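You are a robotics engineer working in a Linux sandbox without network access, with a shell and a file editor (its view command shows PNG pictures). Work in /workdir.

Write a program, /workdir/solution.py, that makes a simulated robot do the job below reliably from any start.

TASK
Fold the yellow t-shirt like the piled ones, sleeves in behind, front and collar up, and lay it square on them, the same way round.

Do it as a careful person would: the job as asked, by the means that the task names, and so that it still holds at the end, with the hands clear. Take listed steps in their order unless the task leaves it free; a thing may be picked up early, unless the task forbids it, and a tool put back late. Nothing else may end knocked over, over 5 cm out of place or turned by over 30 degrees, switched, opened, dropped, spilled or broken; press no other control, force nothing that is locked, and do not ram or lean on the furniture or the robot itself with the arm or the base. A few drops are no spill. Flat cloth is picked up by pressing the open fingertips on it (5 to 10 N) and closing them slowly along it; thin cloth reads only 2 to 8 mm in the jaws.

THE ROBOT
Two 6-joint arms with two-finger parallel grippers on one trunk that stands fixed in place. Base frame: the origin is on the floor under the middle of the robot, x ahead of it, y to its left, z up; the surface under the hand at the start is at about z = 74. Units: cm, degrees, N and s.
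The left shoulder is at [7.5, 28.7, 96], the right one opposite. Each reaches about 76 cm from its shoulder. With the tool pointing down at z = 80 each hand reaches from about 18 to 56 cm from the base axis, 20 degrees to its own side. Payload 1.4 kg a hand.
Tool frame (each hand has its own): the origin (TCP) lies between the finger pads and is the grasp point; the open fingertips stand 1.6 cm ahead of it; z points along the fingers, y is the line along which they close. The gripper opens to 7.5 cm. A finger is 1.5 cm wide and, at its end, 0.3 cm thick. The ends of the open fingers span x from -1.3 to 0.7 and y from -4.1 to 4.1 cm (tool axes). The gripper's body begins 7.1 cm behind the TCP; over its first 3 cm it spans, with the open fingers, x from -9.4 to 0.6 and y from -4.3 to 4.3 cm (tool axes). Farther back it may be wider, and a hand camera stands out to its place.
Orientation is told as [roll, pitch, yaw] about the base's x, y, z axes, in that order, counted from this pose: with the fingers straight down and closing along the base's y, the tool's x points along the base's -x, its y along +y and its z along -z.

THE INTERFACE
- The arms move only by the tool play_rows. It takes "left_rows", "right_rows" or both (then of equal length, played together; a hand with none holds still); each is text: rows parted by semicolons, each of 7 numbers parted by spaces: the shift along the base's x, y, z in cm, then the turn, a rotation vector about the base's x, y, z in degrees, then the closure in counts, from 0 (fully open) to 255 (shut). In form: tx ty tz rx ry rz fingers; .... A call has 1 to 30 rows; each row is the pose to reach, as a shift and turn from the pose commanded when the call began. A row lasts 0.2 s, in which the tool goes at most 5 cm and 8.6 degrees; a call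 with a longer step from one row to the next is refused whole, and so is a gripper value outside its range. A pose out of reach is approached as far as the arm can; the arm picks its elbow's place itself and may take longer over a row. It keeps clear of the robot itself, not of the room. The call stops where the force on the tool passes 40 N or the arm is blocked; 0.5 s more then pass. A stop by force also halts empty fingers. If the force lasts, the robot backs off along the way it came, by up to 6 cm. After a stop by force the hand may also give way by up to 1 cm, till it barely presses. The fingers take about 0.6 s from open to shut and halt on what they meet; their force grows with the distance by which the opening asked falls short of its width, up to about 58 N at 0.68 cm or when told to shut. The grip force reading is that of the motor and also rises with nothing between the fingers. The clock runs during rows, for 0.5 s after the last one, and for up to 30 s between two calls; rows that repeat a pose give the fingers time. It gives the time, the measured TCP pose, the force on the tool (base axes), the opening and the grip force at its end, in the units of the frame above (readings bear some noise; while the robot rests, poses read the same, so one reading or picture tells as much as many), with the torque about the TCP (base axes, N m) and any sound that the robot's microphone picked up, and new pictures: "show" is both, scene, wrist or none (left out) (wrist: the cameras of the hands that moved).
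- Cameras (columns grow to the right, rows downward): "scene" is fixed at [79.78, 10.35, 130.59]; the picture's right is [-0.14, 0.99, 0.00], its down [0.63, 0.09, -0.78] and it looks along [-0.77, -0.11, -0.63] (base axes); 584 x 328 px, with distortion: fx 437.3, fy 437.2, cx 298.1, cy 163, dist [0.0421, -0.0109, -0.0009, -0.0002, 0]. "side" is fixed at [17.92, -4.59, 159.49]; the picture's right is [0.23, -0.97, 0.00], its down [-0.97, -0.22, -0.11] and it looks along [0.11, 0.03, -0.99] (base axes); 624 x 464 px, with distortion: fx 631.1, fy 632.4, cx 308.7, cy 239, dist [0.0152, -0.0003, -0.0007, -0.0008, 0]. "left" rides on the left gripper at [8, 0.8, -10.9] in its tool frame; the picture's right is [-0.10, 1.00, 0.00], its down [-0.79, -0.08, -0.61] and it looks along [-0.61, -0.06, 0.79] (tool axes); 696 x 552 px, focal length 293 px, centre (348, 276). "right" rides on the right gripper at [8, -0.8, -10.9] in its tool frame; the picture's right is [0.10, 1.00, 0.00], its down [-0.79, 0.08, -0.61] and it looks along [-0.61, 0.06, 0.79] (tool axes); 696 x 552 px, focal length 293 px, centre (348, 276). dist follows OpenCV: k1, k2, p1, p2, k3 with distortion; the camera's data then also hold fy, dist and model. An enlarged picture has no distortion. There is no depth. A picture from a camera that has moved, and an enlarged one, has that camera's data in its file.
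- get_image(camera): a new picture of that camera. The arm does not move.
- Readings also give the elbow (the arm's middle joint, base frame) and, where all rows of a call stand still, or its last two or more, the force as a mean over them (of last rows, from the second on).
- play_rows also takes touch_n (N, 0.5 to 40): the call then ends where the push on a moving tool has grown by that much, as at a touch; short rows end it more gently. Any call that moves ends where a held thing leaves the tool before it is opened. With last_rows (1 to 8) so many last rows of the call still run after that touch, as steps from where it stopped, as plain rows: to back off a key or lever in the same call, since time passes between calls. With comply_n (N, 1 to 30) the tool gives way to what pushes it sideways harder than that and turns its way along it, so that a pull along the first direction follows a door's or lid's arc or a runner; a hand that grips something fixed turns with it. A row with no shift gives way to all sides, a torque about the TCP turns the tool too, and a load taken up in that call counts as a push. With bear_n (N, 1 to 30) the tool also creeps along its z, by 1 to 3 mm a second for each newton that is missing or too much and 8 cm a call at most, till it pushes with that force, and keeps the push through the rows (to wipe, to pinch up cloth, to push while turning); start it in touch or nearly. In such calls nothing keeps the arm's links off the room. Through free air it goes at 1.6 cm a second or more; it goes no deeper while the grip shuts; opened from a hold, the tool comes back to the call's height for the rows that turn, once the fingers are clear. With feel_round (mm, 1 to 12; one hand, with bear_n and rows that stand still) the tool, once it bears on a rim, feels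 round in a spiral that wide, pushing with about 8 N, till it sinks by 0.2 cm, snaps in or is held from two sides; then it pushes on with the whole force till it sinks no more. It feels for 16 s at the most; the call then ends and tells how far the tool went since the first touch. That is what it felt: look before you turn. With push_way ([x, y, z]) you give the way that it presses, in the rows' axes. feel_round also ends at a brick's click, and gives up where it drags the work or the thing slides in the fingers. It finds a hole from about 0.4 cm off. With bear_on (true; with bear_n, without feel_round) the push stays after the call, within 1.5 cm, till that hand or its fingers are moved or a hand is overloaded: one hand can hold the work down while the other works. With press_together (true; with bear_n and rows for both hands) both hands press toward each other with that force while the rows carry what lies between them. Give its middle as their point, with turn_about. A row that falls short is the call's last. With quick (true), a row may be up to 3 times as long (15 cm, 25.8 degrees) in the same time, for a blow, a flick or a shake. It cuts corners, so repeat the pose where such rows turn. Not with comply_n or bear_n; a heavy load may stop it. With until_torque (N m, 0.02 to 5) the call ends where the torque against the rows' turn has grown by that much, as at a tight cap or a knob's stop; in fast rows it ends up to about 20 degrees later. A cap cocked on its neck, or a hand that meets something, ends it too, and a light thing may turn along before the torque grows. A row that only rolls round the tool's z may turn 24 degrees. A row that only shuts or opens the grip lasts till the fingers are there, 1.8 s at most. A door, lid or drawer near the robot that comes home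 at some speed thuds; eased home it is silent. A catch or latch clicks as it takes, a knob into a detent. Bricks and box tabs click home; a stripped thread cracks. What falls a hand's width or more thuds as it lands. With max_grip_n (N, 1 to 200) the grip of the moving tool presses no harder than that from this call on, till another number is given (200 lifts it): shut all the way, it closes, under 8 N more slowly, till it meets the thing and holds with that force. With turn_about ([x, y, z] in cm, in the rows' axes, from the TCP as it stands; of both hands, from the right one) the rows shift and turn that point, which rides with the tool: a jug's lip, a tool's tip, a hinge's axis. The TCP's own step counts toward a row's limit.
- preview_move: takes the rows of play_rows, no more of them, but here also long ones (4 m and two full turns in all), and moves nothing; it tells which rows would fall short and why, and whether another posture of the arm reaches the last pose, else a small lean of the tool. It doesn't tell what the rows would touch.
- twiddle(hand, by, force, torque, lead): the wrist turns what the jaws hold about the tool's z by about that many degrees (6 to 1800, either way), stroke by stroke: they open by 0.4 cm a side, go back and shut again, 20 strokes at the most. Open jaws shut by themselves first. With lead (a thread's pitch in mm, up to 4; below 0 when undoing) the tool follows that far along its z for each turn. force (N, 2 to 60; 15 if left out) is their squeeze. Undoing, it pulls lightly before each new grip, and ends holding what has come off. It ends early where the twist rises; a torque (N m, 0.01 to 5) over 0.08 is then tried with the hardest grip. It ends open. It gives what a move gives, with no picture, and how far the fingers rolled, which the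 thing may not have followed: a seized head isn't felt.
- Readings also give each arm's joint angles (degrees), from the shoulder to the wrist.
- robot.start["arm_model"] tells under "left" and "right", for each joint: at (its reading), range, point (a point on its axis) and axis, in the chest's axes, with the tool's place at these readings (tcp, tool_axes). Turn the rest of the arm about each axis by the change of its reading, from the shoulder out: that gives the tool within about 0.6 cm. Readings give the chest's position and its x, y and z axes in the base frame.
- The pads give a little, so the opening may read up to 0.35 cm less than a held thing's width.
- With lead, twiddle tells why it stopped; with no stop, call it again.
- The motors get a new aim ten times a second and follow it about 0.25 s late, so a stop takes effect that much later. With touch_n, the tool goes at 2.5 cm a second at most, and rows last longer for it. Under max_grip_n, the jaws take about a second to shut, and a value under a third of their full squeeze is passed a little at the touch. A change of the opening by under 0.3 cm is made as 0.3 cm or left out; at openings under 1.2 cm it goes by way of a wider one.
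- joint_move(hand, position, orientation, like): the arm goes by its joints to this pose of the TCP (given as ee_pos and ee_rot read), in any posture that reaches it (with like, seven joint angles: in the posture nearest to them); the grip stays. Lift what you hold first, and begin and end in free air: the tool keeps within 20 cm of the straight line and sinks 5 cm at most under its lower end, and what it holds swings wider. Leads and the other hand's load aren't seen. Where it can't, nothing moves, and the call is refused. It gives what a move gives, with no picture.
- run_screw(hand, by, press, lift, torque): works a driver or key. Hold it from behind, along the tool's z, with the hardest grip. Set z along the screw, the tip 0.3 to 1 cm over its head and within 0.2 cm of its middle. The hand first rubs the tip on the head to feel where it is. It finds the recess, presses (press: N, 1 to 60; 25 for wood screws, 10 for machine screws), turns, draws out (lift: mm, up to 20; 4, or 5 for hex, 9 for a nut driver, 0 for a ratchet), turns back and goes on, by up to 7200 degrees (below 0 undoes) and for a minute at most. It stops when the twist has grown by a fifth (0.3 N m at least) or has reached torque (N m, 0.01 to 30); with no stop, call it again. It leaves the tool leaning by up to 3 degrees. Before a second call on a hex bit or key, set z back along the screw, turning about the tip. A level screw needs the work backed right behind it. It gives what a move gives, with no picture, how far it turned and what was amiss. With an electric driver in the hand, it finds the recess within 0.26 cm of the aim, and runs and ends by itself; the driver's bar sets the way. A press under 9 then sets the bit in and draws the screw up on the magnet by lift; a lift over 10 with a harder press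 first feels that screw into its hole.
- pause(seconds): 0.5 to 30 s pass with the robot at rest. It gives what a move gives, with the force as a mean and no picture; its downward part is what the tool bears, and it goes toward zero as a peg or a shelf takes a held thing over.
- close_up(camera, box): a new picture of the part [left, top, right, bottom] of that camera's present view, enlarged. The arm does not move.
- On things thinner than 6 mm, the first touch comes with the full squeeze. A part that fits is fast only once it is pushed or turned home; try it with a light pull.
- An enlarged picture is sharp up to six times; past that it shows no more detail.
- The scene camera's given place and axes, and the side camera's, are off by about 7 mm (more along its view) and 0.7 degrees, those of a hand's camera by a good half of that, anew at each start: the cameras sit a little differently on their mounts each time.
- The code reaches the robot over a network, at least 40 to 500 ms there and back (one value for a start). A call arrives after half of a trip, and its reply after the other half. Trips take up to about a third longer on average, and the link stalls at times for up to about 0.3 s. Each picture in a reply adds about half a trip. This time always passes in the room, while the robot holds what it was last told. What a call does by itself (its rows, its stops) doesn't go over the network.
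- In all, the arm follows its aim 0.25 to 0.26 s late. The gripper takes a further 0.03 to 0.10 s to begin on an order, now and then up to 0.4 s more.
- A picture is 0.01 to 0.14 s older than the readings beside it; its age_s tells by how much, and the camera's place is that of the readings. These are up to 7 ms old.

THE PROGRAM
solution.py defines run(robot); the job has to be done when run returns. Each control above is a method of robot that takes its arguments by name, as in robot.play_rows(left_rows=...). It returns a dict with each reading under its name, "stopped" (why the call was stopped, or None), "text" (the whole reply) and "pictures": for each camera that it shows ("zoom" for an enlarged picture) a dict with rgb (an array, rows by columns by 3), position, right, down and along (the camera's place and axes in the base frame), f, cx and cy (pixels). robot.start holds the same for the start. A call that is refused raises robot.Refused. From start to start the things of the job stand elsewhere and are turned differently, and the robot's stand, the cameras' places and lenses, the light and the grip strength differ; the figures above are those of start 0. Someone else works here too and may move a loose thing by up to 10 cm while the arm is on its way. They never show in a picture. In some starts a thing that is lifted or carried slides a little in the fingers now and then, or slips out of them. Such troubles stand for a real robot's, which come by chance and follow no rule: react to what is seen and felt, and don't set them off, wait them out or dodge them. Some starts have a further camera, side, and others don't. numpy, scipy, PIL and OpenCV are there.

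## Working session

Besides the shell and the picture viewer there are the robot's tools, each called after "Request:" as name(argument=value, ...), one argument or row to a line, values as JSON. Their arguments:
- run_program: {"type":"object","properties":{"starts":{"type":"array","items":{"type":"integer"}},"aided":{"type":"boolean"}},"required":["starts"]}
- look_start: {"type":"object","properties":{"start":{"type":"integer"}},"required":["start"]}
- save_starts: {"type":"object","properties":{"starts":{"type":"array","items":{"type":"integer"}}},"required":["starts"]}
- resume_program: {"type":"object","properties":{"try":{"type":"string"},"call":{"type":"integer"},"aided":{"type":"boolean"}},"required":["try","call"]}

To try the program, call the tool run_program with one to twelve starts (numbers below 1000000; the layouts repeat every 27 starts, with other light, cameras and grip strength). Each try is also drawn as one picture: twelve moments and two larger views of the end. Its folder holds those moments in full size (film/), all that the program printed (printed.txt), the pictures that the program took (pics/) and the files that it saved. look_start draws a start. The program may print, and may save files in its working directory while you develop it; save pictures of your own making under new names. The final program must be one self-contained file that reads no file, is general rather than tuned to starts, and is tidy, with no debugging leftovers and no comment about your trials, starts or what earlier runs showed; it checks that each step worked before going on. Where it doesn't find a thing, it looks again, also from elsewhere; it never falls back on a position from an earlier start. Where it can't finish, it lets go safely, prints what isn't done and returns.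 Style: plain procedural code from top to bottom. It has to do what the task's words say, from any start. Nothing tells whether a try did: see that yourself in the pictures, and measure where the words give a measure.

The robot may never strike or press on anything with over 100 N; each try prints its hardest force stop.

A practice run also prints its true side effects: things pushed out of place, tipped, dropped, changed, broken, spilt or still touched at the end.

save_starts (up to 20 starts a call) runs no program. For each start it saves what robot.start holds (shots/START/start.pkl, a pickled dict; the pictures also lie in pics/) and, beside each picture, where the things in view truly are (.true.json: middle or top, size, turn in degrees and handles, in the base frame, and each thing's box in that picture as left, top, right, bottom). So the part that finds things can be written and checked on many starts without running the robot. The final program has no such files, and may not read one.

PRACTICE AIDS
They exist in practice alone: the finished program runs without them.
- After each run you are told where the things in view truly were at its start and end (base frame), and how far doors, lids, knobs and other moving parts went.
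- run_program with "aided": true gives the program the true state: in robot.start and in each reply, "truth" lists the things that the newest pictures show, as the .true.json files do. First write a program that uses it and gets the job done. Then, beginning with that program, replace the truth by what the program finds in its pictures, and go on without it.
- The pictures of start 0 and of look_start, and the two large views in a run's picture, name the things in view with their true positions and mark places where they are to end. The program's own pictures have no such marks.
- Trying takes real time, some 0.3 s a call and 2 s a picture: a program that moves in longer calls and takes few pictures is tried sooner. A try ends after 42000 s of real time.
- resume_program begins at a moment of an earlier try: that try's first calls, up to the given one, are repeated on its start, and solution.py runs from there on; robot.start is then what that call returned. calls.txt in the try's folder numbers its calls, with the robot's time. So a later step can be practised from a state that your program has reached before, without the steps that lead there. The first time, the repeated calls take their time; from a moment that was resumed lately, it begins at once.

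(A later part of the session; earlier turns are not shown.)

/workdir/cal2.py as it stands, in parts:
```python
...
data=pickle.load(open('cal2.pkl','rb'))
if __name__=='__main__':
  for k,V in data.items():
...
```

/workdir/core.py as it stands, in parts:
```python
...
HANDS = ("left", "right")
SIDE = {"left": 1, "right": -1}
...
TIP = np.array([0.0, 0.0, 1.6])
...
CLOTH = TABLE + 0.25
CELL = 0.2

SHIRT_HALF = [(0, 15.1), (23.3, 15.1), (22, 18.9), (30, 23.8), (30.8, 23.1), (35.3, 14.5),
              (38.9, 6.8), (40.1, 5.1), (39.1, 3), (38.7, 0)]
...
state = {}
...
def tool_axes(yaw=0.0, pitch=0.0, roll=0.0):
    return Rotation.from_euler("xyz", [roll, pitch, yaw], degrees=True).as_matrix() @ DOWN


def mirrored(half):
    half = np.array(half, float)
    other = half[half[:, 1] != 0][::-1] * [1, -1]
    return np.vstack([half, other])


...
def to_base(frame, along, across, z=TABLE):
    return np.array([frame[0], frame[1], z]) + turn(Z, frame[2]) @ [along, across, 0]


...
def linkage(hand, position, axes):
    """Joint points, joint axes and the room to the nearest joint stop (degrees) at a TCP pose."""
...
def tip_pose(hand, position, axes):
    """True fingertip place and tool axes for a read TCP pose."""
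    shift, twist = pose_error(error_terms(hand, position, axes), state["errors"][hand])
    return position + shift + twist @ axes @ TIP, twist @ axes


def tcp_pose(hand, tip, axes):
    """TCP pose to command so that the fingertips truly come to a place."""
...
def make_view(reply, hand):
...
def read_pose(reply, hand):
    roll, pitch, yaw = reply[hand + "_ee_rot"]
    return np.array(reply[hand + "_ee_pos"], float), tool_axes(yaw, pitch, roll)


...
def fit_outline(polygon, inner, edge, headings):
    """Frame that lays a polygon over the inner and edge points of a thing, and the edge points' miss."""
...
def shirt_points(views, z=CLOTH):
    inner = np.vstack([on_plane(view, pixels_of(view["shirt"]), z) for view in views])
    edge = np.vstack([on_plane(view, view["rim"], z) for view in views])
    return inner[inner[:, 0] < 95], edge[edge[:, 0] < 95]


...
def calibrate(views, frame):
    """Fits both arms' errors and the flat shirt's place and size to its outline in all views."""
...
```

```bash
cd /workdir; ls runs/003_start0 runs/004_start17; cut -c1-140 runs/003_start0/printed.txt | head -70; cat runs/003_start0/calls.txt | cut -c1-200 | head -30; python3 - <<'E'
import json
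for s in range(27):
    th=json.load(open(f'shots/{s}/pics/000_left.true.json'))['things']
    T=[x for x in th if 'yellow' in x['name']][0]
    print(s,[c[:2] for c in T['own_corners'][:2]],end=' | ')
print(T)
E
```

```text
runs/003_start0:
calls.txt
film
film.png
log.pkl
pics
printed.txt
solution.py

runs/004_start17:
calls.txt
film
film.png
log.pkl
pics
printed.txt
solution.py
[{'name': 'yellow t-shirt', 'centre': [40.6, 5.2, 74.2], 'corners': [[19.6, 19.6, 74.2], [20.6, -10.5, 74.2], [51.5, -17.4, 74.3], [49.9, 28
[up] t=2.7 real=9 stop=None
    l cmd=[ 25.  36. 100.] pos=[24.88, 35.76, 99.99] rot=[0.1, 0.3, 1.4] F=[-2.5, -1.4, -2.1] gap=7.51 g=0.2
    r cmd=[ 25. -36. 100.] pos=[24.96, -35.76, 100.01] rot=[-0.2, 0.1, -1.2] F=[1.0, 0.5, 1.0] gap=7.51 g=0.0
time: 2.7
left_ee_pos: [24.88, 35.76, 99.99]
left_ee_rot: [0.1, 0.3, 1.4]
left_force: [-2.5, -1.4, -2.1]
left_moment: [0.01, 0.0, 0.03]
left_finger_gap: 7.51
left_grasp_force: 0.2
left_joint angles: [-14.0, -6.6, 0.0, 106.3, 80.6, 90.2, -12.6]
left_elbow: [5.0, 29.68, 122.19]
right_ee_pos: [24.96, -35.76, 100.01]
right_ee_rot: [-0.2, 0.1, -1.2]
right_force: [1.0, 0.5, 1.0]
right_moment: [0.02, 0.03, -0.06]
right_finger_gap: 7.51
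right_grasp_force: 0.0
right_joint angles: [-13.9, -6.7, 0.0, 106.3, 80.4, 90.2, -12.8]
right_elbow: [5.02, -29.7, 122.19]
left joints allow a turn about the tool's z of: [110.0, -140.0]
right joints allow a turn about the tool's z of: [140.0, -110.0]
chest position: [-0.02, 0.01, 96.0]
chest axes: [[1.0, 0.0, 0.0], [0.0, 1.0, 0.0], [0.0, 0.0, 1.0]]
[side] t=None real=11 stop=None
[over] t=6.1 real=20 stop=None
    l cmd=[24. 16. 82.] pos=[23.68, 16.1, 82.12] rot=[0.2, 0.7, -0.8] F=[-0.7, 1.0, 1.4] gap=4.0 g=0.2
    r cmd=[24. -7. 82.] pos=[23.78, -7.39, 82.17] rot=[-0.3, 0.6, 1.2] F=[-2.0, -2.7, 1.0] gap=4.0 g=0.1
[down] t=10.0 real=51 stop=stopped in row 15 (right hand): the force on the tool changed by as much as was asked; the commanded pose now lie
    l cmd=[24. 16. 82.] pos=[23.89, 15.94, 82.01] rot=[0.0, 0.3, -0.3] F=[-1.2, -0.6, -0.2] gap=4.0 g=0.2
    r cmd=[24. -7. 73.] pos=[23.76, -7.08, 75.99] rot=[-0.3, 0.7, 0.6] F=[0.6, 0.5, 3.8] gap=4.0 g=0.1
time: 10.0
left_ee_pos: [23.89, 15.94, 82.01]
left_ee_rot: [0.0, 0.3, -0.3]
left_force: [-1.2, -0.6, -0.2]
left_moment: [-0.02, 0.0, 0.01]
left_finger_gap: 4.0
left_grasp_force: 0.2
left_joint angles: [32.2, 10.7, 0.0, 132.2, 37.3, 89.9, 31.9]
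left_elbow: [11.82, 26.31, 121.92]
right_ee_pos: [23.76, -7.08, 75.99]
right_ee_rot: [-0.3, 0.7, 0.6]
right_force: [0.6, 0.5, 3.8]
right_moment: [0.08, -0.04, -0.02]
right_finger_gap: 4.0
right_grasp_force: 0.1
right_joint angles: [45.9, 30.4, 0.0, 121.5, 28.8, 89.7, 45.3]
right_elbow: [16.7, -18.99, 118.8]
right hand out of reach, approached as far as the arm can: row 14 (row 14: the arm would meet the robot's body; short by 0.5 cm and 0.0 degr
right joints allow a turn about the tool's z of: [70.0, -110.0]
chest position: [-0.02, 0.01, 96.0]
chest axes: [[1.0, 0.0, 0.0], [0.0, 1.0, 0.0], [0.0, 0.0, 1.0]]
stopped in row 15 (right hand): the force on the tool changed by as much as was asked; the commanded pose now lies on the row's line, as far
[bear] t=11.6 real=95 stop=None
    l cmd=[24. 16. 82.] pos=[23.89, 15.94, 82.01] rot=[0.0, 0.3, -0.3] F=[0.2, -0.3, 0.6] gap=4.0 g=0.1
    r cmd=[23.8 -7.1 76. ] pos=[23.76, -7.1, 75.93] rot=[-0.3, 0.7, 0.6] F=[-1.2, -3.1, 8.9] gap=4.0 g=0.1
time: 11.6
left_ee_pos: [23.89, 15.94, 82.01]
left_ee_rot: [0.0, 0.3, -0.3]
left_force: [0.2, -0.3, 0.6]
left_mean force: [-0.3, 0.39, 0.31]
left_moment: [0.02, -0.02, 0.01]
left_finger_gap: 4.0
left_grasp_force: 0.1
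left_joint angles: [32.2, 10.7, 0.0, 132.2, 37.3, 89.9, 31.9]
left_elbow: [11.82, 26.31, 121.92]
right_ee_pos: [23.76, -7.1, 75.93]
right_ee_rot: [-0.3, 0.7, 0.6]
right_force: [-1.2, -3.1, 8.9]
1 2.7 s play_rows
2 3.0 s get_image
3 6.1 s play_rows
4 10.0 s play_rows
5 11.6 s play_rows
6 19.3 s play_rows
7 21.0 s play_rows
0 [[19.6, 19.6], [20.6, -10.5]] | 1 [[20.2, 18.9], [18.6, -11.1]] | 2 [[20.3, 15.7], [21.7, -14.4]] | 3 [[17.7, 14.1], [19.2, -15.9]] | 4 [[23.5, 23.0], [27.9, -6.8]] | 5 [[22.4, 31.0], [19.0, 1.1]] | 6 [[18.4, 18.5], [17.0, -11.6]] | 7 [[24.8, 14.4], [26.2, -15.7]] | 8 [[23.0, 15.4], [19.8, -14.6]] | 9 [[19.1, 22.2], [20.1, -7.9]] | 10 [[32.7, 15.2], [32.9, -14.9]] | 11 [[19.3, 11.0], [22.5, -18.9]] | 12 [[24.9, 17.3], [24.5, -12.8]] | 13 [[20.5, 20.0], [20.7, -10.1]] | 14 [[17.3, 13.1], [24.8, -16.0]] | 15 [[20.9, 9.1], [21.0, -21.0]] | 16 [[18.9, 24.2], [20.3, -5.8]] | 17 [[24.7, 22.0], [21.8, -8.0]] | 18 [[21.8, 19.7], [23.6, -10.4]] | 19 [[18.0, 20.5], [24.2, -8.9]] | 20 [[20.1, 26.8], [23.7, -3.1]] | 21 [[18.6, 9.0], [25.3, -20.4]] | 22 [[25.7, 17.2], [29.8, -12.7]] | 23 [[22.3, 21.7], [24.6, -8.3]] | 24 [[20.2, 16.3], [24.6, -13.5]] | 25 [[22.8, 17.4], [21.8, -12.7]] | 26 [[19.6, 11.3], [20.8, -18.8]] | {'name': 'yellow t-shirt', 'centre': [40.7, -3.0, 74.2], 'corners': [[19.6, 11.3, 74.2], [20.8, -18.8, 74.2], [51.6, -25.6, 74.3], [49.9, 20.4, 74.3]], 'top_z': 74.9, 'own_corners': [[19.6, 11.3, 74.2], [20.8, -18.8, 74.2], [51.6, -25.6, 74.3], [49.9, 20.4, 74.3]], 'lies_open': 1.0, 'neck': [58.7, -2.3, 74.2], 'box': [17, 0, 431, 336]}
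```

```bash
cd /workdir; cat >> core.py <<'E'


# ---------------------------------------------------------------- motion

class Trouble(Exception):
    pass


def angle_between(axes, other):
    return np.degrees(Rotation.from_matrix(axes @ other.T).magnitude())


def aimed_pose(hand):
    """Fingertip place, tool axes and opening that a hand was last sent to."""
    return (*tip_pose(hand, *state["aim"][hand]), state["gap"][hand])


def reached_tip(hand):
    return tip_pose(hand, *read_pose(state["reply"], hand))[0]


def send(paths, **options):
    """One call of rows: for each hand a list of (fingertip place, tool axes, opening)."""
    rows, ends = {}, {}
    for hand, poses in paths.items():
        origin, origin_axes = state["aim"][hand]
        lines = []
        for tip, axes, gap in poses:
            position, read = ends[hand] = tcp_pose(hand, tip, axes)
            step = np.r_[position - origin, Rotation.from_matrix(read @ origin_axes.T).as_rotvec(degrees=True)]
            lines.append(" ".join(f"{value:.3f}" for value in step) + f" {round(255 * (1 - gap / OPEN))}")
        rows[hand + "_rows"] = ";".join(lines)
    state["reply"] = state["robot"].play_rows(**rows, **options)
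    state["aim"].update(ends)
    state["gap"].update({hand: poses[-1][2] for hand, poses in paths.items()})
    return state["reply"]


def astray(hand):
    position, axes = read_pose(state["reply"], hand)
    return np.linalg.norm(position - state["aim"][hand][0]) > 1.0 or angle_between(axes, state["aim"][hand][1]) > 3.5


def eased(routes, speed):
    """Rows that take the hands through their poses in step, gently at both ends."""
    routes = {hand: [aimed_pose(hand)] + poses for hand, poses in routes.items()}
    lengths = np.max([[max(np.linalg.norm(b[0] - a[0]) / speed, angle_between(a[1], b[1]) / 7.5, 0.01)
                       for a, b in zip(poses, poses[1:])] for poses in routes.values()], 0)
    marks = np.r_[0, np.cumsum(lengths)]
    count = int(np.ceil(marks[-1] + 1.8))
    pace = np.minimum(np.minimum(np.arange(count) + 1, count - np.arange(count)) / 2.7, 1)
    places = np.interp(np.cumsum(pace) / pace.sum() * marks[-1], marks, np.arange(len(marks)))
    paths = {hand: [] for hand in routes}
    for hand, poses in routes.items():
        for place in places:
            index = min(int(place), len(poses) - 2)
            a, b, share = poses[index], poses[index + 1], place - index
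            twist = Rotation.from_rotvec(share * Rotation.from_matrix(b[1] @ a[1].T).as_rotvec()).as_matrix()
            paths[hand].append((a[0] + share * (b[0] - a[0]), twist @ a[1], a[2] + share * (b[2] - a[2])))
    return paths


def move(routes, speed=4.2):
    """Moves through the given poses at a speed in cm a row; tells whether the call ran to its end."""
    paths = eased(routes, speed)
    count = len(next(iter(paths.values())))
    for rows in np.array_split(np.arange(count), -(-count // 30)):
        stopped = send({hand: poses[rows[0]:rows[-1] + 1] for hand, poses in paths.items()})["stopped"]
        if stopped or any(astray(hand) for hand in HANDS):
            state["reply"] = state["robot"].pause(seconds=0.5)
            for hand in filter(astray, HANDS):
                state["aim"][hand] = read_pose(state["reply"], hand)
                stopped = stopped or "short"
        if stopped:
            return False
    return True


def look(hands=HANDS):
    """Views from the cameras of resting hands."""
    pictures = {hand: state["robot"].get_image(camera=hand)["pictures"][hand] for hand in hands}
    return [make_view({**state["reply"], "pictures": pictures}, hand) for hand in hands]
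E
sed -i 's/^CELL = 0.2/CELL = 0.2\nOPEN = 7.5/' core.py
cat > t4.py <<'E'
from core import *
import json
np.set_printoptions(precision=1,suppress=True,linewidth=170)
def room(h,tip,yaw,pitch):
    A=tool_axes(yaw,pitch); return linkage(h,np.array(tip)-A@TIP,A)[2]
for y in (4,14,24):
  for x in (22,24,26,28):
    print(y,x,[ (z,[p for p in range(-75,-20,5) if room('left',(x,y,z),0,p)>2][::-1][:1]) for z in (105,110,113,116,119)])
for y in (4,14,24):
    print(y,[(x,[p for p in range(-60,40,5) if room('left',(x,y,74.3),0,p)>4][::-1][:1]) for x in (18,22,30,40,50,56,60,63,66,69)])
for s in range(27):
    th={}
    for c in ('left','right','scene','side'):
        try:
            for t in json.load(open(f'shots/{s}/pics/000_{c}.true.json'))['things']: th[t['name']]=t
        except FileNotFoundError: pass
    g=lambda n:[v for k,v in th.items() if n in k]
    Y=g('yellow')[0]; B=g('blue'); K=g('basket')
    print(s,Y['centre'][:2],B and (B[0]['centre'][:2],round((B[0]['yaw']+270)%360-180)),K and (K[0]['centre'][:2],K[0]['yaw']))
E
python3 t4.py
```

```text
4 22 [(105, [-25]), (110, [-60]), (113, []), (116, []), (119, [])]
4 24 [(105, [-25]), (110, [-45]), (113, [-60]), (116, []), (119, [])]
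4 26 [(105, [-25]), (110, [-40]), (113, [-50]), (116, [-60]), (119, [-70])]
4 28 [(105, [-25]), (110, [-40]), (113, [-45]), (116, [-55]), (119, [-65])]
14 22 [(105, [-25]), (110, [-45]), (113, []), (116, []), (119, [])]
14 24 [(105, [-25]), (110, [-35]), (113, [-50]), (116, [-70]), (119, [])]
14 26 [(105, [-25]), (110, [-30]), (113, [-40]), (116, [-50]), (119, [-60])]
14 28 [(105, [-25]), (110, [-30]), (113, [-40]), (116, [-45]), (119, [-55])]
24 22 [(105, [-25]), (110, [-35]), (113, [-45]), (116, []), (119, [])]
24 24 [(105, [-25]), (110, [-30]), (113, [-40]), (116, [-45]), (119, [-55])]
24 26 [(105, [-25]), (110, [-30]), (113, [-35]), (116, [-45]), (119, [-50])]
24 28 [(105, [-25]), (110, [-25]), (113, [-35]), (116, [-40]), (119, [-45])]
4 [(18, [35]), (22, [35]), (30, [35]), (40, [15]), (50, [-10]), (56, [-20]), (60, [-30]), (63, [-35]), (66, [-45]), (69, [-50])]
14 [(18, [35]), (22, [35]), (30, [35]), (40, [25]), (50, [0]), (56, [-10]), (60, [-20]), (63, [-25]), (66, [-35]), (69, [-40])]
24 [(18, [35]), (22, [35]), (30, [35]), (40, [25]), (50, [5]), (56, [-5]), (60, [-15]), (63, [-25]), (66, [-30]), (69, [-35])]
0 [40.6, 5.2] ([37.0, -39.2], 24) []
1 [39.9, 2.8] ([33.4, -41.2], 25) ([46.8, 44.8], -90.0)
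2 [41.5, 1.6] ([30.3, -39.5], 26) ([46.8, 44.8], -90.0)
3 [38.9, 0.1] ([38.0, -43.0], 28) []
4 [46.0, 11.1] ([42.8, -34.1], 11) ([56.8, 49.8], -90.0)
5 [41.1, 13.8] ([38.4, -31.8], 4) []
6 [38.2, 2.5] ([39.5, -39.1], 1) ([51.8, 44.8], -90.0)
7 [46.0, 0.3] ([40.0, -42.8], 9) []
8 [41.8, -1.7] ([38.2, -43.9], 34) ([51.8, 39.8], -90.0)
9 [40.1, 7.8] ([40.6, -34.9], 5) []
10 [53.3, 0.3] ([36.1, -40.7], 0) []
11 [41.3, -1.8] ([32.7, -44.8], -6) ([51.8, 39.8], -90.0)
12 [45.2, 1.9] ([43.2, -41.2], 30) []
13 [41.1, 5.0] ([25.2, -32.8], 6) ([46.8, 49.8], -90.0)
14 [40.9, 3.6] ([36.4, -40.0], -27) ([46.8, 44.8], -90.0)
15 [41.5, -5.9] ([42.1, -49.3], 22) ([51.8, 34.8], -90.0)
16 [40.1, 10.1] ([27.8, -30.3], 21) ([46.8, 49.8], -90.0)
17 [43.7, 5.1] ([34.4, -38.4], -2) ([51.8, 44.8], -90.0)
18 [43.2, 5.8] ([32.9, -37.8], 18) ([51.8, 49.8], -90.0)
19 [41.2, 10.0] ([32.9, -33.1], 38) ([46.8, 49.8], -90.0)
20 [42.3, 14.3] ([33.5, -26.7], -31) ([51.8, 54.8], -90.0)
21 [42.0, -1.2] ([40.1, -42.6], -28) ([51.8, 39.8], -90.0)
22 [48.1, 5.1] ([36.9, -35.7], 15) []
23 [43.9, 8.2] ([40.2, -34.3], 10) []
24 [42.7, 4.4] ([35.1, -40.5], 15) []
25 [42.8, 1.7] ([44.1, -41.9], -5) []
26 [40.7, -3.0] ([38.7, -46.8], 10) ([46.8, 39.8], -90.0)
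```

```bash
cd /workdir; cat > dev.py <<'E'
import os, pickle, time, copy, glob, traceback
import numpy as np, cv2
import core
from core import state, HANDS
np.set_printoptions(precision=2,suppress=True,linewidth=170)
D={'tag':'','log':[],'n':0}
def tag(t): D['tag']=t
def say(*a):
    open('trace.txt','a').write(' '.join(str(x) for x in a)+'\n')
def claim(name):
    os.makedirs('/tmp/claim',exist_ok=True)
    for i in range(100):
        try: os.mkdir(f'/tmp/claim/{name}_{i}'); return i
        except FileExistsError: pass
def slim(r):
    r=dict(r)
    if r.get('pictures'):
        r['pictures']={k:{**v,'rgb':cv2.imencode('.jpg',v['rgb'],[1,96,cv2.IMWRITE_JPEG_SAMPLING_FACTOR,cv2.IMWRITE_JPEG_SAMPLING_FACTOR_444])[1]} for k,v in r['pictures'].items()}
    return r
def fat(r):
    r=dict(r)
    if r.get('pictures'): r['pictures']={k:{**v,'rgb':cv2.imdecode(v['rgb'],1)} for k,v in r['pictures'].items()}
    return r
class Logged:
    def __init__(s,robot):
        s.r=robot; s.start=robot.start; s.Refused=robot.Refused; D['t0']=time.time(); D['last']=robot.start
        D['log'].append(('start',slim(robot.start)))
    def __getattr__(s,name):
        def call(**k):
            r=getattr(s.r,name)(**k); D['n']+=1
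            if 'left_ee_pos' in r:
                D['last']=r
                t=f"#{D['n']} [{D['tag']}] {name} n={max([len(v.split(';')) for a,v in k.items() if a.endswith('t_rows')]+[0])} t={r['time']} real={time.time()-D['t0']:.0f}"+(f" STOP={r['stopped'][:150]}" if r['stopped'] else '')
                for h in HANDS:
                    if h+'_rows' in k or name!='play_rows':
                        tip=core.tip_pose(h,*core.read_pose(r,h))[0]
                        t+=f"\n    {h[0]} tip={tip} rot={r[h+'_ee_rot']} F={r.get(h+'_mean force',r[h+'_force'])} gap={r[h+'_finger_gap']} g={r[h+'_grasp_force']}"
                t+=''.join('\n    ! '+l[:260] for l in r.get('text','').split('\n') if any(w in l for w in ('reach','sound','left the','heard','slid','slip')))
                say(t)
            D['log'].append((D['tag'],slim({**D['last'],**r,'pictures':r.get('pictures',{})})))
            return r
        return call
def truth(name,r=None):
    for r in ([r] if r else [x for _,x in D['log'][::-1]]):
        for x in r.get('truth') or []:
            if name in x['name']: return x
def snap(t,cams=('scene',)):
    old=D['tag']; tag(t)
    for c in cams:
        if c in state['robot'].start['pictures']: state['robot'].get_image(camera=c)
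    tag(old)
def dump():
    pickle.dump(D['log'],open('log.pkl','wb'))
    pickle.dump({k:v for k,v in state.items() if k not in('robot','reply')},open('state.pkl','wb'))
def load(run):
    return [(t,fat(r)) for t,r in pickle.load(open(glob.glob(f'/workdir/runs/{run}*/log.pkl')[0],'rb'))]
def guarded(fn,robot):
    try: fn(Logged(robot))
    except Exception: say(traceback.format_exc()); print(traceback.format_exc()[-600:])
    dump()
E
cat > steps.py <<'E'
from core import *


def begin(robot):
    state.update(robot=robot, reply=robot.start, errors={hand: np.zeros(18) for hand in HANDS},
                 aim={hand: read_pose(robot.start, hand) for hand in HANDS}, gap={hand: OPEN for hand in HANDS})


def both(x, y, spread, z, yaw=0.0, pitch=0.0, gap=OPEN):
    """Mirrored poses of the two hands beside a line along x."""
    return {hand: [(np.array([x, y + SIDE[hand] * spread, z]), tool_axes(SIDE[hand] * yaw, pitch), gap)] for hand in HANDS}


def survey():
    views = [make_view(state["reply"], hand) for hand in HANDS]
    inner, edge = shirt_points(views)
    frame, _ = fit_outline(mirrored(SHIRT_HALF), inner, edge, range(-40, 41, 40))
    x, y, _ = to_base(frame, 20, 0)
    for poses in (both(x, y, 15, 96.5, -80), both(x - 4, y, 14, 88.5, -40), both(28, y, 12, 99.5)):
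        move(poses)
        views += look()
    frame, _ = fit_outline(mirrored(SHIRT_HALF), *shirt_points(views), range(0, 360, 45))
    state["errors"], frame, state["outline"], worst = calibrate(views, frame)
    return frame, worst


def drape(length):
    """Advance and height of a hand that lays hanging cloth out flat."""
    laid = np.linspace(0, length, 9)[1:-1]
    sag, free = 0.25 * laid, length - laid
    return list(zip(laid + sag * np.arcsinh(free / sag), np.hypot(free, sag) - sag)) + [(length, 0)]
E
cat > solution.py <<'E'
import sys; sys.path.insert(0,'/workdir')
from steps import *
from dev import *
# gap, outer finger's place beyond the edge, inset along u, closing rows, press
V=[(3,-.6,1.8,5,7),(3,.6,1.8,5,7),(2,-.6,1.8,4,7),(4,-.6,1.8,6,7),(2.5,.5,1.8,3,7),(3,-.6,1.8,3,5),
   (3,-.6,3,5,7),(3,1.2,1.8,5,7),(2,.5,1.8,4,5),(3,-3,1.8,5,7),(3,-.6,1.8,5,10),(4,1,2.5,6,7)]
def main(robot):
    k=claim('a'); gap,out,inset,nclose,press=V[k%12]; say('variant',k,V[k%12])
    begin(robot); tag('survey')
    frame,worst=survey()
    T=truth('yellow'); C=np.array(T['own_corners']); say('frame',frame,'worst',worst,'truth',C[:2,:2].mean(0))
    half=state['outline'][0,1]; print(k,V[k%12],frame,round(worst,2))
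    P={}
    for h in HANDS:
        u=inset
        while to_base(frame,u,SIDE[h]*(half+out-gap/2))[0]<19.6: u+=.1
        P[h]=to_base(frame,u,SIDE[h]*(half+out-gap/2),CLOTH); say(h,'u',u,P[h])
    A=tool_axes(frame[2],25)
    tag('hover'); move({h:[(P[h]+[3,0,8],A,gap),(P[h]+[0,0,.8],A,gap)] for h in HANDS}); look()
    tag('bear'); send({h:[aimed_pose(h)]*3 for h in HANDS},bear_n=press,push_way=[0,0,-1])
    tag('close'); send({h:[(*aimed_pose(h)[:2],gap*(1-(i+1)/nclose)) for i in range(nclose)] for h in HANDS},bear_n=press,push_way=[0,0,-1])
    look(); snap('closed')
    for h in HANDS:
        p,R=read_pose(state['reply'],h); state['aim'][h]=(np.r_[state['aim'][h][0][:2],p[2]-.8],state['aim'][h][1])
    tag('lift'); move({h:[(P[h]+[1,0,4],A,0)] for h in HANDS},2.5); look(); snap('lift')
    print([state['reply'][h+'_finger_gap'] for h in HANDS])
    w=np.linalg.norm(P['left']-P['right'])/2-gap/2+.3; y0=np.clip(0,truth('blue')['centre'][1]+39,truth('blue')['centre'][1]+43) if truth('blue') else 3
    def at(x,z,pitch,g=0): return {h:(np.array([x,y0+SIDE[h]*w,z]),tool_axes(0,pitch),g) for h in HANDS}
    def through(L,speed): return move({h:[p[h] for p in L] for h in HANDS},speed)
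    tag('hang'); through([at(27,92,0),at(27,103,-28),at(27,114.5,-52)],3.5); look(); snap('hang',('scene','side'))
    Lc=40-inset; x0=25
    tag('lay'); through([at(x0+a,CLOTH+.8+z,np.interp(a,[0,20,Lc],[-50,-38,-35])) for a,z in drape(Lc)],3.2); look(); snap('laid')
    tag('open'); send({h:[(*aimed_pose(h)[:2],g) for g in (1.5,3,4)] for h in HANDS}); look()
    tag('away'); through([at(x0+Lc+1,81,-38,4),at(50,95,-25,OPEN)],4); 
    move(both(42,y0,15,96.5,-80)); tag('after'); look(); move(both(28,y0,12,99.5)); look(); snap('after',('scene','side'))
    T=truth('yellow'); print({k:T[k] for k in T if k not in('name','box','corners')})
def run(robot): guarded(main,robot)
E
python3 -c "
from steps import *
print(np.round(drape(38),1))
import pickle
r=pickle.load(open('shots/17/start.pkl','rb'))
class R: start=r
begin(R); p=eased(both(42,0,15,96.5,-80),4.2); print(len(p['left']),[np.round(a[0],1) for a in p['left']][:4])
"
```

```text
[[ 9.5 32.1]
 [17.1 26.2]
 [23.5 20.5]
 [28.9 14.8]
 [33.3  9.5]
 [36.3  4.8]
 [37.8  1.3]
 [38.   0. ]]
13 [array([32.3, 10.3, 93.7]), array([32.9, 10.6, 93.9]), array([33.8, 11. , 94.2]), array([34.7, 11.5, 94.4])]
```

Request:
run_program(
  starts=[17,44,71,98,18,45,72,99,22,49,76,103],
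  aided=true,
)

```text
start 17: the program ran to its end; ended at 54 s after 43 calls; force stops 0; side effects: none; picture: runs/006_start17/film.png
truly, at the start (base frame, cm): yellow t-shirt middle [43.7, 5.1, 74.2], its own corners (two of the hem, then the upper outer ends) [[24.7, 22.0, 74.2], [21.8, -8.0, 74.2], [51.5, -18.8, 74.3], [55.9, 27.0, 74.3]], the middle of its top edge [61.6, 3.3, 74.2], 100% lying open; folded blue t-shirt middle [34.4, -38.4, 77.0], turned -92.0 degrees; folded red t-shirt middle [35.0, -37.9, 75.0], turned -94.0 degrees; washing basket middle [51.8, 44.8, 77.5], turned -90.0 degrees
truly, at the end (base frame, cm): yellow t-shirt middle [53.2, 1.9, 74.7], its own corners (two of the hem, then the upper outer ends) [[61.8, 13.8, 74.9], [61.6, -11.8, 75.0], [42.4, -15.4, 74.1], [45.6, 21.9, 74.1]], the middle of its top edge [37.2, 2.2, 74.5], 72% lying open; folded blue t-shirt middle [34.4, -38.4, 77.0], turned -92.0 degrees; folded red t-shirt middle [35.0, -37.9, 75.0], turned -94.0 degrees
11 (4, 1, 2.5, 6, 7) [23.01  6.8  -5.27] 0.1
[0.23, 0.26]
{'centre': [53.2, 1.9, 74.7], 'top_z': 77.6, 'own_corners': [[61.8, 13.8, 74.9], [61.6, -11.8, 75.0], [42.4, -15.4, 74.1], [45.6, 21.9, 74.1]], 'lies_open': 0.72, 'neck': [37.2, 2.2, 74.5]}

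start 44: the program ran to its end; ended at 42 s after 43 calls; force stops 0; side effects: none; picture: runs/006_start44/film.png
truly, at the start (base frame, cm): yellow t-shirt middle [43.7, 5.1, 74.2], its own corners (two of the hem, then the upper outer ends) [[24.7, 22.0, 74.2], [21.8, -8.0, 74.2], [51.5, -18.8, 74.3], [55.9, 27.0, 74.3]], the middle of its top edge [61.6, 3.4, 74.2], 100% lying open; folded blue t-shirt middle [34.4, -38.4, 77.0], turned -92.0 degrees; folded red t-shirt middle [35.0, -37.9, 75.0], turned -94.0 degrees; washing basket middle [51.8, 44.8, 77.5], turned -90.0 degrees
truly, at the end (base frame, cm): yellow t-shirt middle [53.4, 2.0, 74.8], its own corners (two of the hem, then the upper outer ends) [[62.8, 10.5, 74.6], [62.6, -11.3, 74.7], [42.9, -13.5, 75.2], [43.3, 16.4, 75.9]], the middle of its top edge [36.2, 4.0, 74.3], 72% lying open; folded blue t-shirt middle [34.4, -38.4, 77.0], turned -92.0 degrees; folded red t-shirt middle [35.0, -37.9, 75.0], turned -94.0 degrees
9 (3, -3, 1.8, 5, 7) [22.94  6.9  -5.47] 0.08
[0.32, 0.2]
{'centre': [53.4, 2.0, 74.8], 'top_z': 78.0, 'own_corners': [[62.8, 10.5, 74.6], [62.6, -11.3, 74.7], [42.9, -13.5, 75.2], [43.3, 16.4, 75.9]], 'lies_open': 0.72, 'neck': [36.2, 4.0, 74.3]}

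start 71: the program ran to its end; ended at 49 s after 43 calls; force stops 0; side effects: none; picture: runs/006_start71/film.png
truly, at the start (base frame, cm): yellow t-shirt middle [43.7, 5.1, 74.2], its own corners (two of the hem, then the upper outer ends) [[24.7, 22.0, 74.2], [21.8, -8.0, 74.2], [51.5, -18.8, 74.3], [55.9, 27.0, 74.3]], the middle of its top edge [61.6, 3.4, 74.2], 100% lying open; folded blue t-shirt middle [34.4, -38.4, 77.0], turned -92.0 degrees; folded red t-shirt middle [35.0, -37.9, 75.0], turned -94.0 degrees; washing basket middle [51.8, 44.8, 77.5], turned -90.0 degrees
truly, at the end (base frame, cm): yellow t-shirt middle [53.1, 1.5, 74.7], its own corners (two of the hem, then the upper outer ends) [[62.2, 13.6, 74.7], [61.9, -12.2, 74.8], [41.5, -17.2, 74.1], [45.1, 18.7, 74.1]], the middle of its top edge [35.9, 3.5, 75.0], 76% lying open; folded blue t-shirt middle [34.4, -38.4, 77.0], turned -92.0 degrees; folded red t-shirt middle [35.0, -37.9, 75.0], turned -94.0 degrees
5 (3, -0.6, 1.8, 3, 5) [23.01  6.92 -5.63] 0.1
[0.34, 0.29]
{'centre': [53.1, 1.5, 74.7], 'top_z': 77.4, 'own_corners': [[62.2, 13.6, 74.7], [61.9, -12.2, 74.8], [41.5, -17.2, 74.1], [45.1, 18.7, 74.1]], 'lies_open': 0.76, 'neck': [35.9, 3.5, 75.0]}

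start 98: the program ran to its end; ended at 60 s after 44 calls; force stops 0; side effects: none; picture: runs/006_start98/film.png
truly, at the start (base frame, cm): yellow t-shirt middle [43.7, 5.1, 74.2], its own corners (two of the hem, then the upper outer ends) [[24.7, 22.0, 74.2], [21.8, -8.0, 74.2], [51.5, -18.8, 74.3], [55.9, 27.0, 74.3]], the middle of its top edge [61.6, 3.3, 74.2], 100% lying open; folded blue t-shirt middle [34.4, -38.4, 77.0], turned -92.0 degrees; folded red t-shirt middle [35.0, -37.9, 75.0], turned -94.0 degrees; washing basket middle [51.8, 44.8, 77.5], turned -90.0 degrees
truly, at the end (base frame, cm): yellow t-shirt middle [53.2, 2.0, 74.7], its own corners (two of the hem, then the upper outer ends) [[62.2, 12.5, 74.7], [62.6, -11.3, 74.3], [40.4, -13.0, 75.7], [45.7, 20.8, 74.1]], the middle of its top edge [36.4, 3.1, 75.0], 73% lying open; folded blue t-shirt middle [34.4, -38.4, 77.0], turned -92.0 degrees; folded red t-shirt middle [35.0, -37.9, 75.0], turned -94.0 degrees
10 (3, -0.6, 1.8, 5, 10) [23.04  6.94 -5.67] 0.09
[0.3, 0.26]
{'centre': [53.2, 2.0, 74.7], 'top_z': 76.8, 'own_corners': [[62.2, 12.5, 74.7], [62.6, -11.3, 74.3], [40.4, -13.0, 75.7], [45.7, 20.8, 74.1]], 'lies_open': 0.73, 'neck': [36.4, 3.1, 75.0]}

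start 18: the program ran to its end; ended at 47 s after 44 calls; force stops 0; side effects: none; picture: runs/006_start18/film.png
truly, at the start (base frame, cm): yellow t-shirt middle [43.2, 5.8, 74.2], its own corners (two of the hem, then the upper outer ends) [[21.8, 19.7, 74.2], [23.6, -10.4, 74.2], [54.6, -16.5, 74.3], [51.9, 29.4, 74.3]], the middle of its top edge [61.2, 6.9, 74.2], 100% lying open; folded blue t-shirt middle [32.9, -37.8, 77.0], turned -72.0 degrees; folded red t-shirt middle [33.2, -36.7, 75.0], turned -74.0 degrees; washing basket middle [51.8, 49.8, 77.5], turned -90.0 degrees
truly, at the end (base frame, cm): yellow t-shirt middle [45.6, -9.7, 75.6], its own corners (two of the hem, then the upper outer ends) [[41.0, -18.9, 74.2], [63.1, -12.5, 76.4], [43.4, -13.5, 74.7], [30.9, 0.1, 74.1]], the middle of its top edge [36.0, -17.5, 74.9], 39% lying open; folded blue t-shirt middle [32.9, -37.8, 77.0], turned -72.0 degrees; folded red t-shirt middle [33.2, -36.7, 75.0], turned -74.0 degrees
2 (2, -0.6, 1.8, 4, 7) [22.48  5.4   2.56] 0.1
[0.0, 0.16]
{'centre': [45.6, -9.7, 75.6], 'top_z': 79.2, 'own_corners': [[41.0, -18.9, 74.2], [63.1, -12.5, 76.4], [43.4, -13.5, 74.7], [30.9, 0.1, 74.1]], 'lies_open': 0.39, 'neck': [36.0, -17.5, 74.9]}

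start 45: the program ran to its end; ended at 43 s after 44 calls; force stops 0; side effects: none; picture: runs/006_start45/film.png
truly, at the start (base frame, cm): yellow t-shirt middle [43.2, 5.8, 74.2], its own corners (two of the hem, then the upper outer ends) [[21.8, 19.7, 74.2], [23.6, -10.4, 74.2], [54.6, -16.5, 74.3], [51.9, 29.4, 74.3]], the middle of its top edge [61.2, 6.9, 74.2], 100% lying open; folded blue t-shirt middle [32.9, -37.8, 77.0], turned -72.0 degrees; folded red t-shirt middle [33.2, -36.7, 75.0], turned -74.0 degrees; washing basket middle [51.8, 49.8, 77.5], turned -90.0 degrees
truly, at the end (base frame, cm): yellow t-shirt middle [51.1, -2.3, 74.9], its own corners (two of the hem, then the upper outer ends) [[61.4, 12.0, 74.7], [62.1, -12.4, 74.6], [46.6, -17.1, 74.1], [37.6, 13.8, 74.1]], the middle of its top edge [34.0, -6.1, 74.4], 73% lying open; folded blue t-shirt middle [32.9, -37.8, 77.0], turned -72.0 degrees; folded red t-shirt middle [33.2, -36.7, 75.0], turned -74.0 degrees
0 (3, -0.6, 1.8, 5, 7) [22.37  5.29  2.61] 0.1
[0.11, 0.27]
{'centre': [51.1, -2.3, 74.9], 'top_z': 77.9, 'own_corners': [[61.4, 12.0, 74.7], [62.1, -12.4, 74.6], [46.6, -17.1, 74.1], [37.6, 13.8, 74.1]], 'lies_open': 0.73, 'neck': [34.0, -6.1, 74.4]}

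start 72: the program ran to its end; ended at 55 s after 44 calls; force stops 0; side effects: none; picture: runs/006_start72/film.png
truly, at the start (base frame, cm): yellow t-shirt middle [43.2, 5.8, 74.2], its own corners (two of the hem, then the upper outer ends) [[21.8, 19.7, 74.2], [23.6, -10.4, 74.2], [54.6, -16.5, 74.3], [51.9, 29.4, 74.3]], the middle of its top edge [61.2, 6.9, 74.2], 100% lying open; folded blue t-shirt middle [32.9, -37.8, 77.0], turned -72.0 degrees; folded red t-shirt middle [33.2, -36.7, 75.0], turned -74.0 degrees; washing basket middle [51.8, 49.8, 77.5], turned -90.0 degrees
truly, at the end (base frame, cm): yellow t-shirt middle [55.1, 0.7, 74.9], its own corners (two of the hem, then the upper outer ends) [[61.7, 12.8, 75.0], [62.5, -11.7, 74.6], [50.2, -12.0, 74.1], [48.0, 16.4, 74.1]], the middle of its top edge [37.8, -0.4, 74.7], 67% lying open; folded blue t-shirt middle [32.9, -37.8, 77.0], turned -72.0 degrees; folded red t-shirt middle [33.2, -36.7, 75.0], turned -74.0 degrees
3 (4, -0.6, 1.8, 6, 7) [22.44  5.41  2.72] 0.1
[0.31, 0.29]
{'centre': [55.1, 0.7, 74.9], 'top_z': 77.5, 'own_corners': [[61.7, 12.8, 75.0], [62.5, -11.7, 74.6], [50.2, -12.0, 74.1], [48.0, 16.4, 74.1]], 'lies_open': 0.67, 'neck': [37.8, -0.4, 74.7]}

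start 99: the program ran to its end; ended at 45 s after 45 calls; force stops 0; side effects: none; picture: runs/006_start99/film.png
truly, at the start (base frame, cm): yellow t-shirt middle [43.2, 5.8, 74.2], its own corners (two of the hem, then the upper outer ends) [[21.8, 19.7, 74.2], [23.6, -10.4, 74.2], [54.6, -16.5, 74.3], [51.9, 29.4, 74.3]], the middle of its top edge [61.2, 6.9, 74.2], 100% lying open; folded blue t-shirt middle [32.9, -37.8, 77.0], turned -72.0 degrees; folded red t-shirt middle [33.2, -36.7, 75.0], turned -74.0 degrees; washing basket middle [51.8, 49.8, 77.5], turned -90.0 degrees
truly, at the end (base frame, cm): yellow t-shirt middle [53.8, 1.6, 74.9], its own corners (two of the hem, then the upper outer ends) [[59.6, 12.6, 74.6], [60.3, -11.6, 74.7], [43.5, -13.6, 74.2], [46.3, 20.0, 74.1]], the middle of its top edge [37.5, 1.5, 75.0], 67% lying open; folded blue t-shirt middle [32.9, -37.8, 77.0], turned -72.0 degrees; folded red t-shirt middle [33.2, -36.7, 75.0], turned -74.0 degrees
6 (3, -0.6, 3, 5, 7) [22.62  5.27  3.27] 0.13
[0.28, 0.28]
{'centre': [53.8, 1.6, 74.9], 'top_z': 78.1, 'own_corners': [[59.6, 12.6, 74.6], [60.3, -11.6, 74.7], [43.5, -13.6, 74.2], [46.3, 20.0, 74.1]], 'lies_open': 0.67, 'neck': [37.5, 1.5, 75.0]}

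start 22: the program ran to its end; ended at 46 s after 43 calls; force stops 0; side effects: none; picture: runs/006_start22/film.png
truly, at the start (base frame, cm): yellow t-shirt middle [48.1, 5.1, 74.2], its own corners (two of the hem, then the upper outer ends) [[25.7, 17.2, 74.2], [29.8, -12.7, 74.2], [61.2, -16.3, 74.3], [54.9, 29.2, 74.3]], the middle of its top edge [65.9, 7.5, 74.2], 100% lying open; folded blue t-shirt middle [36.9, -35.7, 77.0], turned -75.0 degrees; folded red t-shirt middle [37.3, -34.7, 75.0], turned -78.0 degrees
truly, at the end (base frame, cm): yellow t-shirt middle [47.4, 5.0, 74.2], its own corners (two of the hem, then the upper outer ends) [[25.2, 16.5, 74.2], [29.6, -12.6, 74.3], [60.6, -16.3, 74.2], [54.0, 29.1, 74.2]], the middle of its top edge [65.1, 7.6, 74.2], 100% lying open; folded blue t-shirt middle [36.9, -35.7, 77.0], turned -75.0 degrees; folded red t-shirt middle [37.3, -34.7, 75.0], turned -78.0 degrees
8 (2, 0.5, 1.8, 4, 5) [27.35  1.95  8.41] 0.08
[0.0, 0.0]
{'centre': [47.4, 5.0, 74.2], 'top_z': 74.8, 'own_corners': [[25.2, 16.5, 74.2], [29.6, -12.6, 74.3], [60.6, -16.3, 74.2], [54.0, 29.1, 74.2]], 'lies_open': 1.0, 'neck': [65.1, 7.6, 74.2]}

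start 49: the program ran to its end; ended at 54 s after 43 calls; force stops 0; side effects: none; picture: runs/006_start49/film.png
truly, at the start (base frame, cm): yellow t-shirt middle [48.1, 5.1, 74.2], its own corners (two of the hem, then the upper outer ends) [[25.7, 17.2, 74.2], [29.8, -12.7, 74.2], [61.2, -16.3, 74.3], [54.9, 29.2, 74.3]], the middle of its top edge [65.9, 7.5, 74.2], 100% lying open; folded blue t-shirt middle [36.9, -35.7, 77.0], turned -75.0 degrees; folded red t-shirt middle [37.3, -34.7, 75.0], turned -78.0 degrees
truly, at the end (base frame, cm): yellow t-shirt middle [47.5, 5.0, 74.2], its own corners (two of the hem, then the upper outer ends) [[25.5, 16.6, 74.2], [29.4, -12.6, 74.4], [60.9, -16.2, 74.3], [54.1, 29.2, 74.2]], the middle of its top edge [65.2, 7.5, 74.2], 100% lying open; folded blue t-shirt middle [36.9, -35.7, 77.0], turned -75.0 degrees; folded red t-shirt middle [37.3, -34.7, 75.0], turned -78.0 degrees
4 (2.5, 0.5, 1.8, 3, 7) [27.61  2.4   8.42] 0.18
[0.0, 0.0]
{'centre': [47.5, 5.0, 74.2], 'top_z': 74.8, 'own_corners': [[25.5, 16.6, 74.2], [29.4, -12.6, 74.4], [60.9, -16.2, 74.3], [54.1, 29.2, 74.2]], 'lies_open': 1.0, 'neck': [65.2, 7.5, 74.2]}

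start 76: the program ran to its end; ended at 62 s after 43 calls; force stops 0; side effects: none; picture: runs/006_start76/film.png
truly, at the start (base frame, cm): yellow t-shirt middle [48.1, 5.1, 74.2], its own corners (two of the hem, then the upper outer ends) [[25.7, 17.2, 74.2], [29.8, -12.7, 74.2], [61.2, -16.3, 74.3], [54.9, 29.2, 74.3]], the middle of its top edge [65.9, 7.5, 74.2], 100% lying open; folded blue t-shirt middle [36.9, -35.7, 77.0], turned -75.0 degrees; folded red t-shirt middle [37.3, -34.7, 75.0], turned -78.0 degrees; washing basket middle [56.8, 44.8, 77.5], turned -90.0 degrees
truly, at the end (base frame, cm): yellow t-shirt middle [41.3, -8.4, 75.2], its own corners (two of the hem, then the upper outer ends) [[38.8, -16.1, 75.9], [63.5, -9.8, 76.4], [37.4, -19.4, 76.2], [33.7, 5.9, 74.1]], the middle of its top edge [32.0, -14.7, 74.2], 41% lying open; folded blue t-shirt middle [36.9, -35.7, 77.0], turned -75.0 degrees; folded red t-shirt middle [37.3, -34.7, 75.0], turned -78.0 degrees
1 (3, 0.6, 1.8, 5, 7) [27.7   2.57  7.6 ] 0.25
[0.0, 0.16]
{'centre': [41.3, -8.4, 75.2], 'top_z': 78.3, 'own_corners': [[38.8, -16.1, 75.9], [63.5, -9.8, 76.4], [37.4, -19.4, 76.2], [33.7, 5.9, 74.1]], 'lies_open': 0.41, 'neck': [32.0, -14.7, 74.2]}

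start 103: the program ran to its end; ended at 48 s after 43 calls; force stops 0; side effects: none; picture: runs/006_start103/film.png
truly, at the start (base frame, cm): yellow t-shirt middle [48.1, 5.1, 74.2], its own corners (two of the hem, then the upper outer ends) [[25.7, 17.2, 74.2], [29.8, -12.7, 74.2], [61.2, -16.3, 74.3], [54.9, 29.2, 74.3]], the middle of its top edge [65.9, 7.5, 74.2], 100% lying open; folded blue t-shirt middle [36.9, -35.7, 77.0], turned -75.0 degrees; folded red t-shirt middle [37.3, -34.7, 75.0], turned -78.0 degrees; washing basket middle [56.8, 44.8, 77.5], turned -90.0 degrees
truly, at the end (base frame, cm): yellow t-shirt middle [47.6, 5.1, 74.2], its own corners (two of the hem, then the upper outer ends) [[25.9, 17.9, 74.2], [29.1, -12.0, 74.4], [60.3, -16.1, 74.2], [56.0, 28.0, 74.2]], the middle of its top edge [65.4, 7.2, 74.2], 100% lying open; folded blue t-shirt middle [36.9, -35.7, 77.0], turned -75.0 degrees; folded red t-shirt middle [37.3, -34.7, 75.0], turned -78.0 degrees
7 (3, 1.2, 1.8, 5, 7) [27.73  2.52  8.12] 0.32
[0.0, 0.0]
{'centre': [47.6, 5.1, 74.2], 'top_z': 75.5, 'own_corners': [[25.9, 17.9, 74.2], [29.1, -12.0, 74.4], [60.3, -16.1, 74.2], [56.0, 28.0, 74.2]], 'lies_open': 1.0, 'neck': [65.4, 7.2, 74.2]}
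```

```bash
cd /workdir; cat > sheet.py <<'E'
import sys,pickle,cv2,numpy as np
def sheet(ims,cols,w,out='v.png'):
    o=[]
    for im,lab in ims:
        im=cv2.resize(im,(w,int(w*im.shape[0]/im.shape[1])),interpolation=cv2.INTER_AREA if w<im.shape[1] else cv2.INTER_CUBIC)
        cv2.putText(im,lab,(4,14),0,.45,(0,255,0),1); o.append(im)
    rows=[]
    for i in range(0,len(o),cols):
        r=o[i:i+cols]; H=max(x.shape[0] for x in r)
        r=np.hstack([np.pad(x,((0,H-x.shape[0]),(0,0),(0,0))) for x in r]); rows.append(np.pad(r,((0,0),(0,cols*w-r.shape[1]),(0,0))))
    cv2.imwrite(out,np.vstack(rows))
if __name__=='__main__':
    from dev import load
    cols,w=int(sys.argv[1]),int(sys.argv[2]); n,runs=sys.argv[3].split(':'); tags=sys.argv[4].split(','); cams=sys.argv[5].split(',')
    crop=[float(x) for x in sys.argv[6].split(',')] if len(sys.argv)>6 else None
    ims=[]
    for run in runs.split(','):
        for t,r in load(f'{int(n):03d}_start{run}/'):
            if t in tags or tags==['all']:
                for c in cams:
                    if c in r.get('pictures',{}):
                        im=r['pictures'][c]['rgb'][:,:,::-1].copy()
                        if crop:
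                            H,W=im.shape[:2]; im=im[int(crop[1]*H):int(crop[3]*H),int(crop[0]*W):int(crop[2]*W)].copy()
                        im=(255*(im/255.)**.8).astype(np.uint8)
                        ims.append((im,f'{run} {t} {c}'))
    sheet(ims,cols,w,sys.argv[7] if len(sys.argv)>7 else 'v.png')
E
cut -c1-200 runs/006_start71/trace.txt | tail -n +9; python3 sheet.py 4 480 6:17,71,99 lift,hang,laid,after scene
```

```text
#5 [survey] play_rows n=6 t=6.5 real=16
    l tip=[39.62 19.24 88.49] rot=[-0.4, 0.8, -41.5] F=[2.9, -0.7, 1.5] gap=7.5 g=0.1
    r tip=[39.68 -9.15 88.7 ] rot=[-0.1, 0.4, 41.0] F=[-0.9, -0.2, 1.1] gap=7.5 g=0.0
#8 [survey] play_rows n=8 t=9.4 real=25
    l tip=[28.17 17.21 99.34] rot=[-0.4, -0.2, -1.7] F=[3.0, 0.0, 1.0] gap=7.5 g=0.1
    r tip=[28.18 -6.99 99.26] rot=[0.5, -0.5, 1.3] F=[3.3, 2.6, 0.8] gap=7.5 g=0.1
frame [23.01  6.92 -5.63] worst 0.10245743563496232 truth [23.25  7.  ]
left u 1.8 [26.07 19.63 74.25]
right u 1.8 [23.53 -6.14 74.25]
#11 [hover] play_rows n=8 t=15.5 real=60
    l tip=[25.93 19.88 75.29] rot=[0.4, 23.8, -7.1] F=[-0.4, 1.0, 1.1] gap=2.9 g=0.2
    r tip=[23.41 -6.51 75.12] rot=[0.0, 24.3, -8.3] F=[0.8, -0.7, 1.0] gap=2.9 g=0.1
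#14 [bear] play_rows n=3 t=17.3 real=101
    l tip=[25.75 19.9  74.66] rot=[0.4, 24.2, -7.1] F=[-0.41, 0.74, 3.3] gap=2.9 g=0.0
    r tip=[23.23 -6.48 74.53] rot=[0.1, 25.0, -8.5] F=[-0.76, -1.43, 3.98] gap=2.9 g=0.1
#15 [close] play_rows n=3 t=19.2 real=200
    l tip=[25.34 19.56 74.63] rot=[-0.6, 25.7, -7.0] F=[-0.36, -0.32, 7.55] gap=0.34 g=34.9
    r tip=[22.94 -6.04 74.48] rot=[0.8, 26.4, -9.2] F=[0.15, -0.46, 6.76] gap=0.29 g=32.4
#19 [lift] play_rows n=4 t=21.2 real=297
    l tip=[26.96 19.28 78.06] rot=[-0.9, 23.6, -6.9] F=[0.8, -1.8, -2.2] gap=0.34 g=34.1
    r tip=[24.49 -5.79 78.11] rot=[1.6, 24.7, -8.9] F=[-0.1, 1.2, -2.7] gap=0.29 g=31.7
#23 [hang] play_rows n=14 t=25.4 real=459
    l tip=[ 26.8   11.95 114.49] rot=[-0.1, -52.3, -1.5] F=[0.7, 2.7, -3.9] gap=0.32 g=34.5
    r tip=[ 26.67 -10.77 114.37] rot=[7.2, -50.8, -6.1] F=[1.9, -0.5, -2.7] gap=0.29 g=31.2
#28 [lay] play_rows n=19 t=30.8 real=559
    l tip=[63.25 12.33 75.55] rot=[1.5, -36.4, -1.0] F=[-1.6, -0.2, 2.2] gap=0.32 g=34.6
    r tip=[ 62.84 -11.29  75.47] rot=[3.4, -35.6, -4.5] F=[-7.6, -1.3, 3.0] gap=0.29 g=30.7
#32 [open] play_rows n=3 t=37.9 real=665
    l tip=[63.39 12.36 75.43] rot=[1.4, -36.8, -0.9] F=[-2.9, 0.97, 1.18] gap=4.02 g=0.0
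    r tip=[ 62.96 -11.34  75.25] rot=[3.6, -35.6, -4.5] F=[-5.09, -1.53, 1.21] gap=3.99 g=0.0
#35 [away] play_rows n=9 t=40.9 real=692
    l tip=[50.33 12.45 94.85] rot=[1.5, -27.0, -2.0] F=[1.7, -1.1, -1.3] gap=7.27 g=0.1
    r tip=[ 50.34 -11.28  94.95] rot=[2.7, -26.7, -3.5] F=[1.9, 1.4, -0.8] gap=7.29 g=0.0
#36 [away] play_rows n=13 t=44.1 real=696
    l tip=[41.96 15.53 96.46] rot=[1.7, 0.3, -80.4] F=[4.6, -2.4, 1.3] gap=7.27 g=0.0
    r tip=[ 42.04 -14.36  96.52] rot=[-0.4, -1.6, 75.9] F=[5.4, 2.8, 1.3] gap=7.29 g=0.1
#39 [after] play_rows n=13 t=48.0 real=705
    l tip=[27.82 12.85 99.55] rot=[0.4, -1.1, -2.5] F=[2.9, -0.5, 1.3] gap=7.27 g=0.1
    r tip=[ 27.83 -11.62  99.69] rot=[1.5, -0.3, -2.3] F=[3.9, 1.0, 1.9] gap=7.29 g=0.1Traceback (most recent call last):
  File "/workdir/sheet.py", line 18, in <module>
    for t,r in load(f'{int(n):03d}_start{run}/'):
               ~~~~^^^^^^^^^^^^^^^^^^^^^^^^^^^^^
  File "/workdir/dev.py", line 56, in load
    return [(t,fat(r)) for t,r in pickle.load(open(glob.glob(f'/workdir/runs/{run}*/log.pkl')[0],'rb'))]
                                                   ~~~~~~~~~~~~~~~~~~~~~~~~~~~~~~~~~~~~~~~~~~^^^
IndexError: list index out of range
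```

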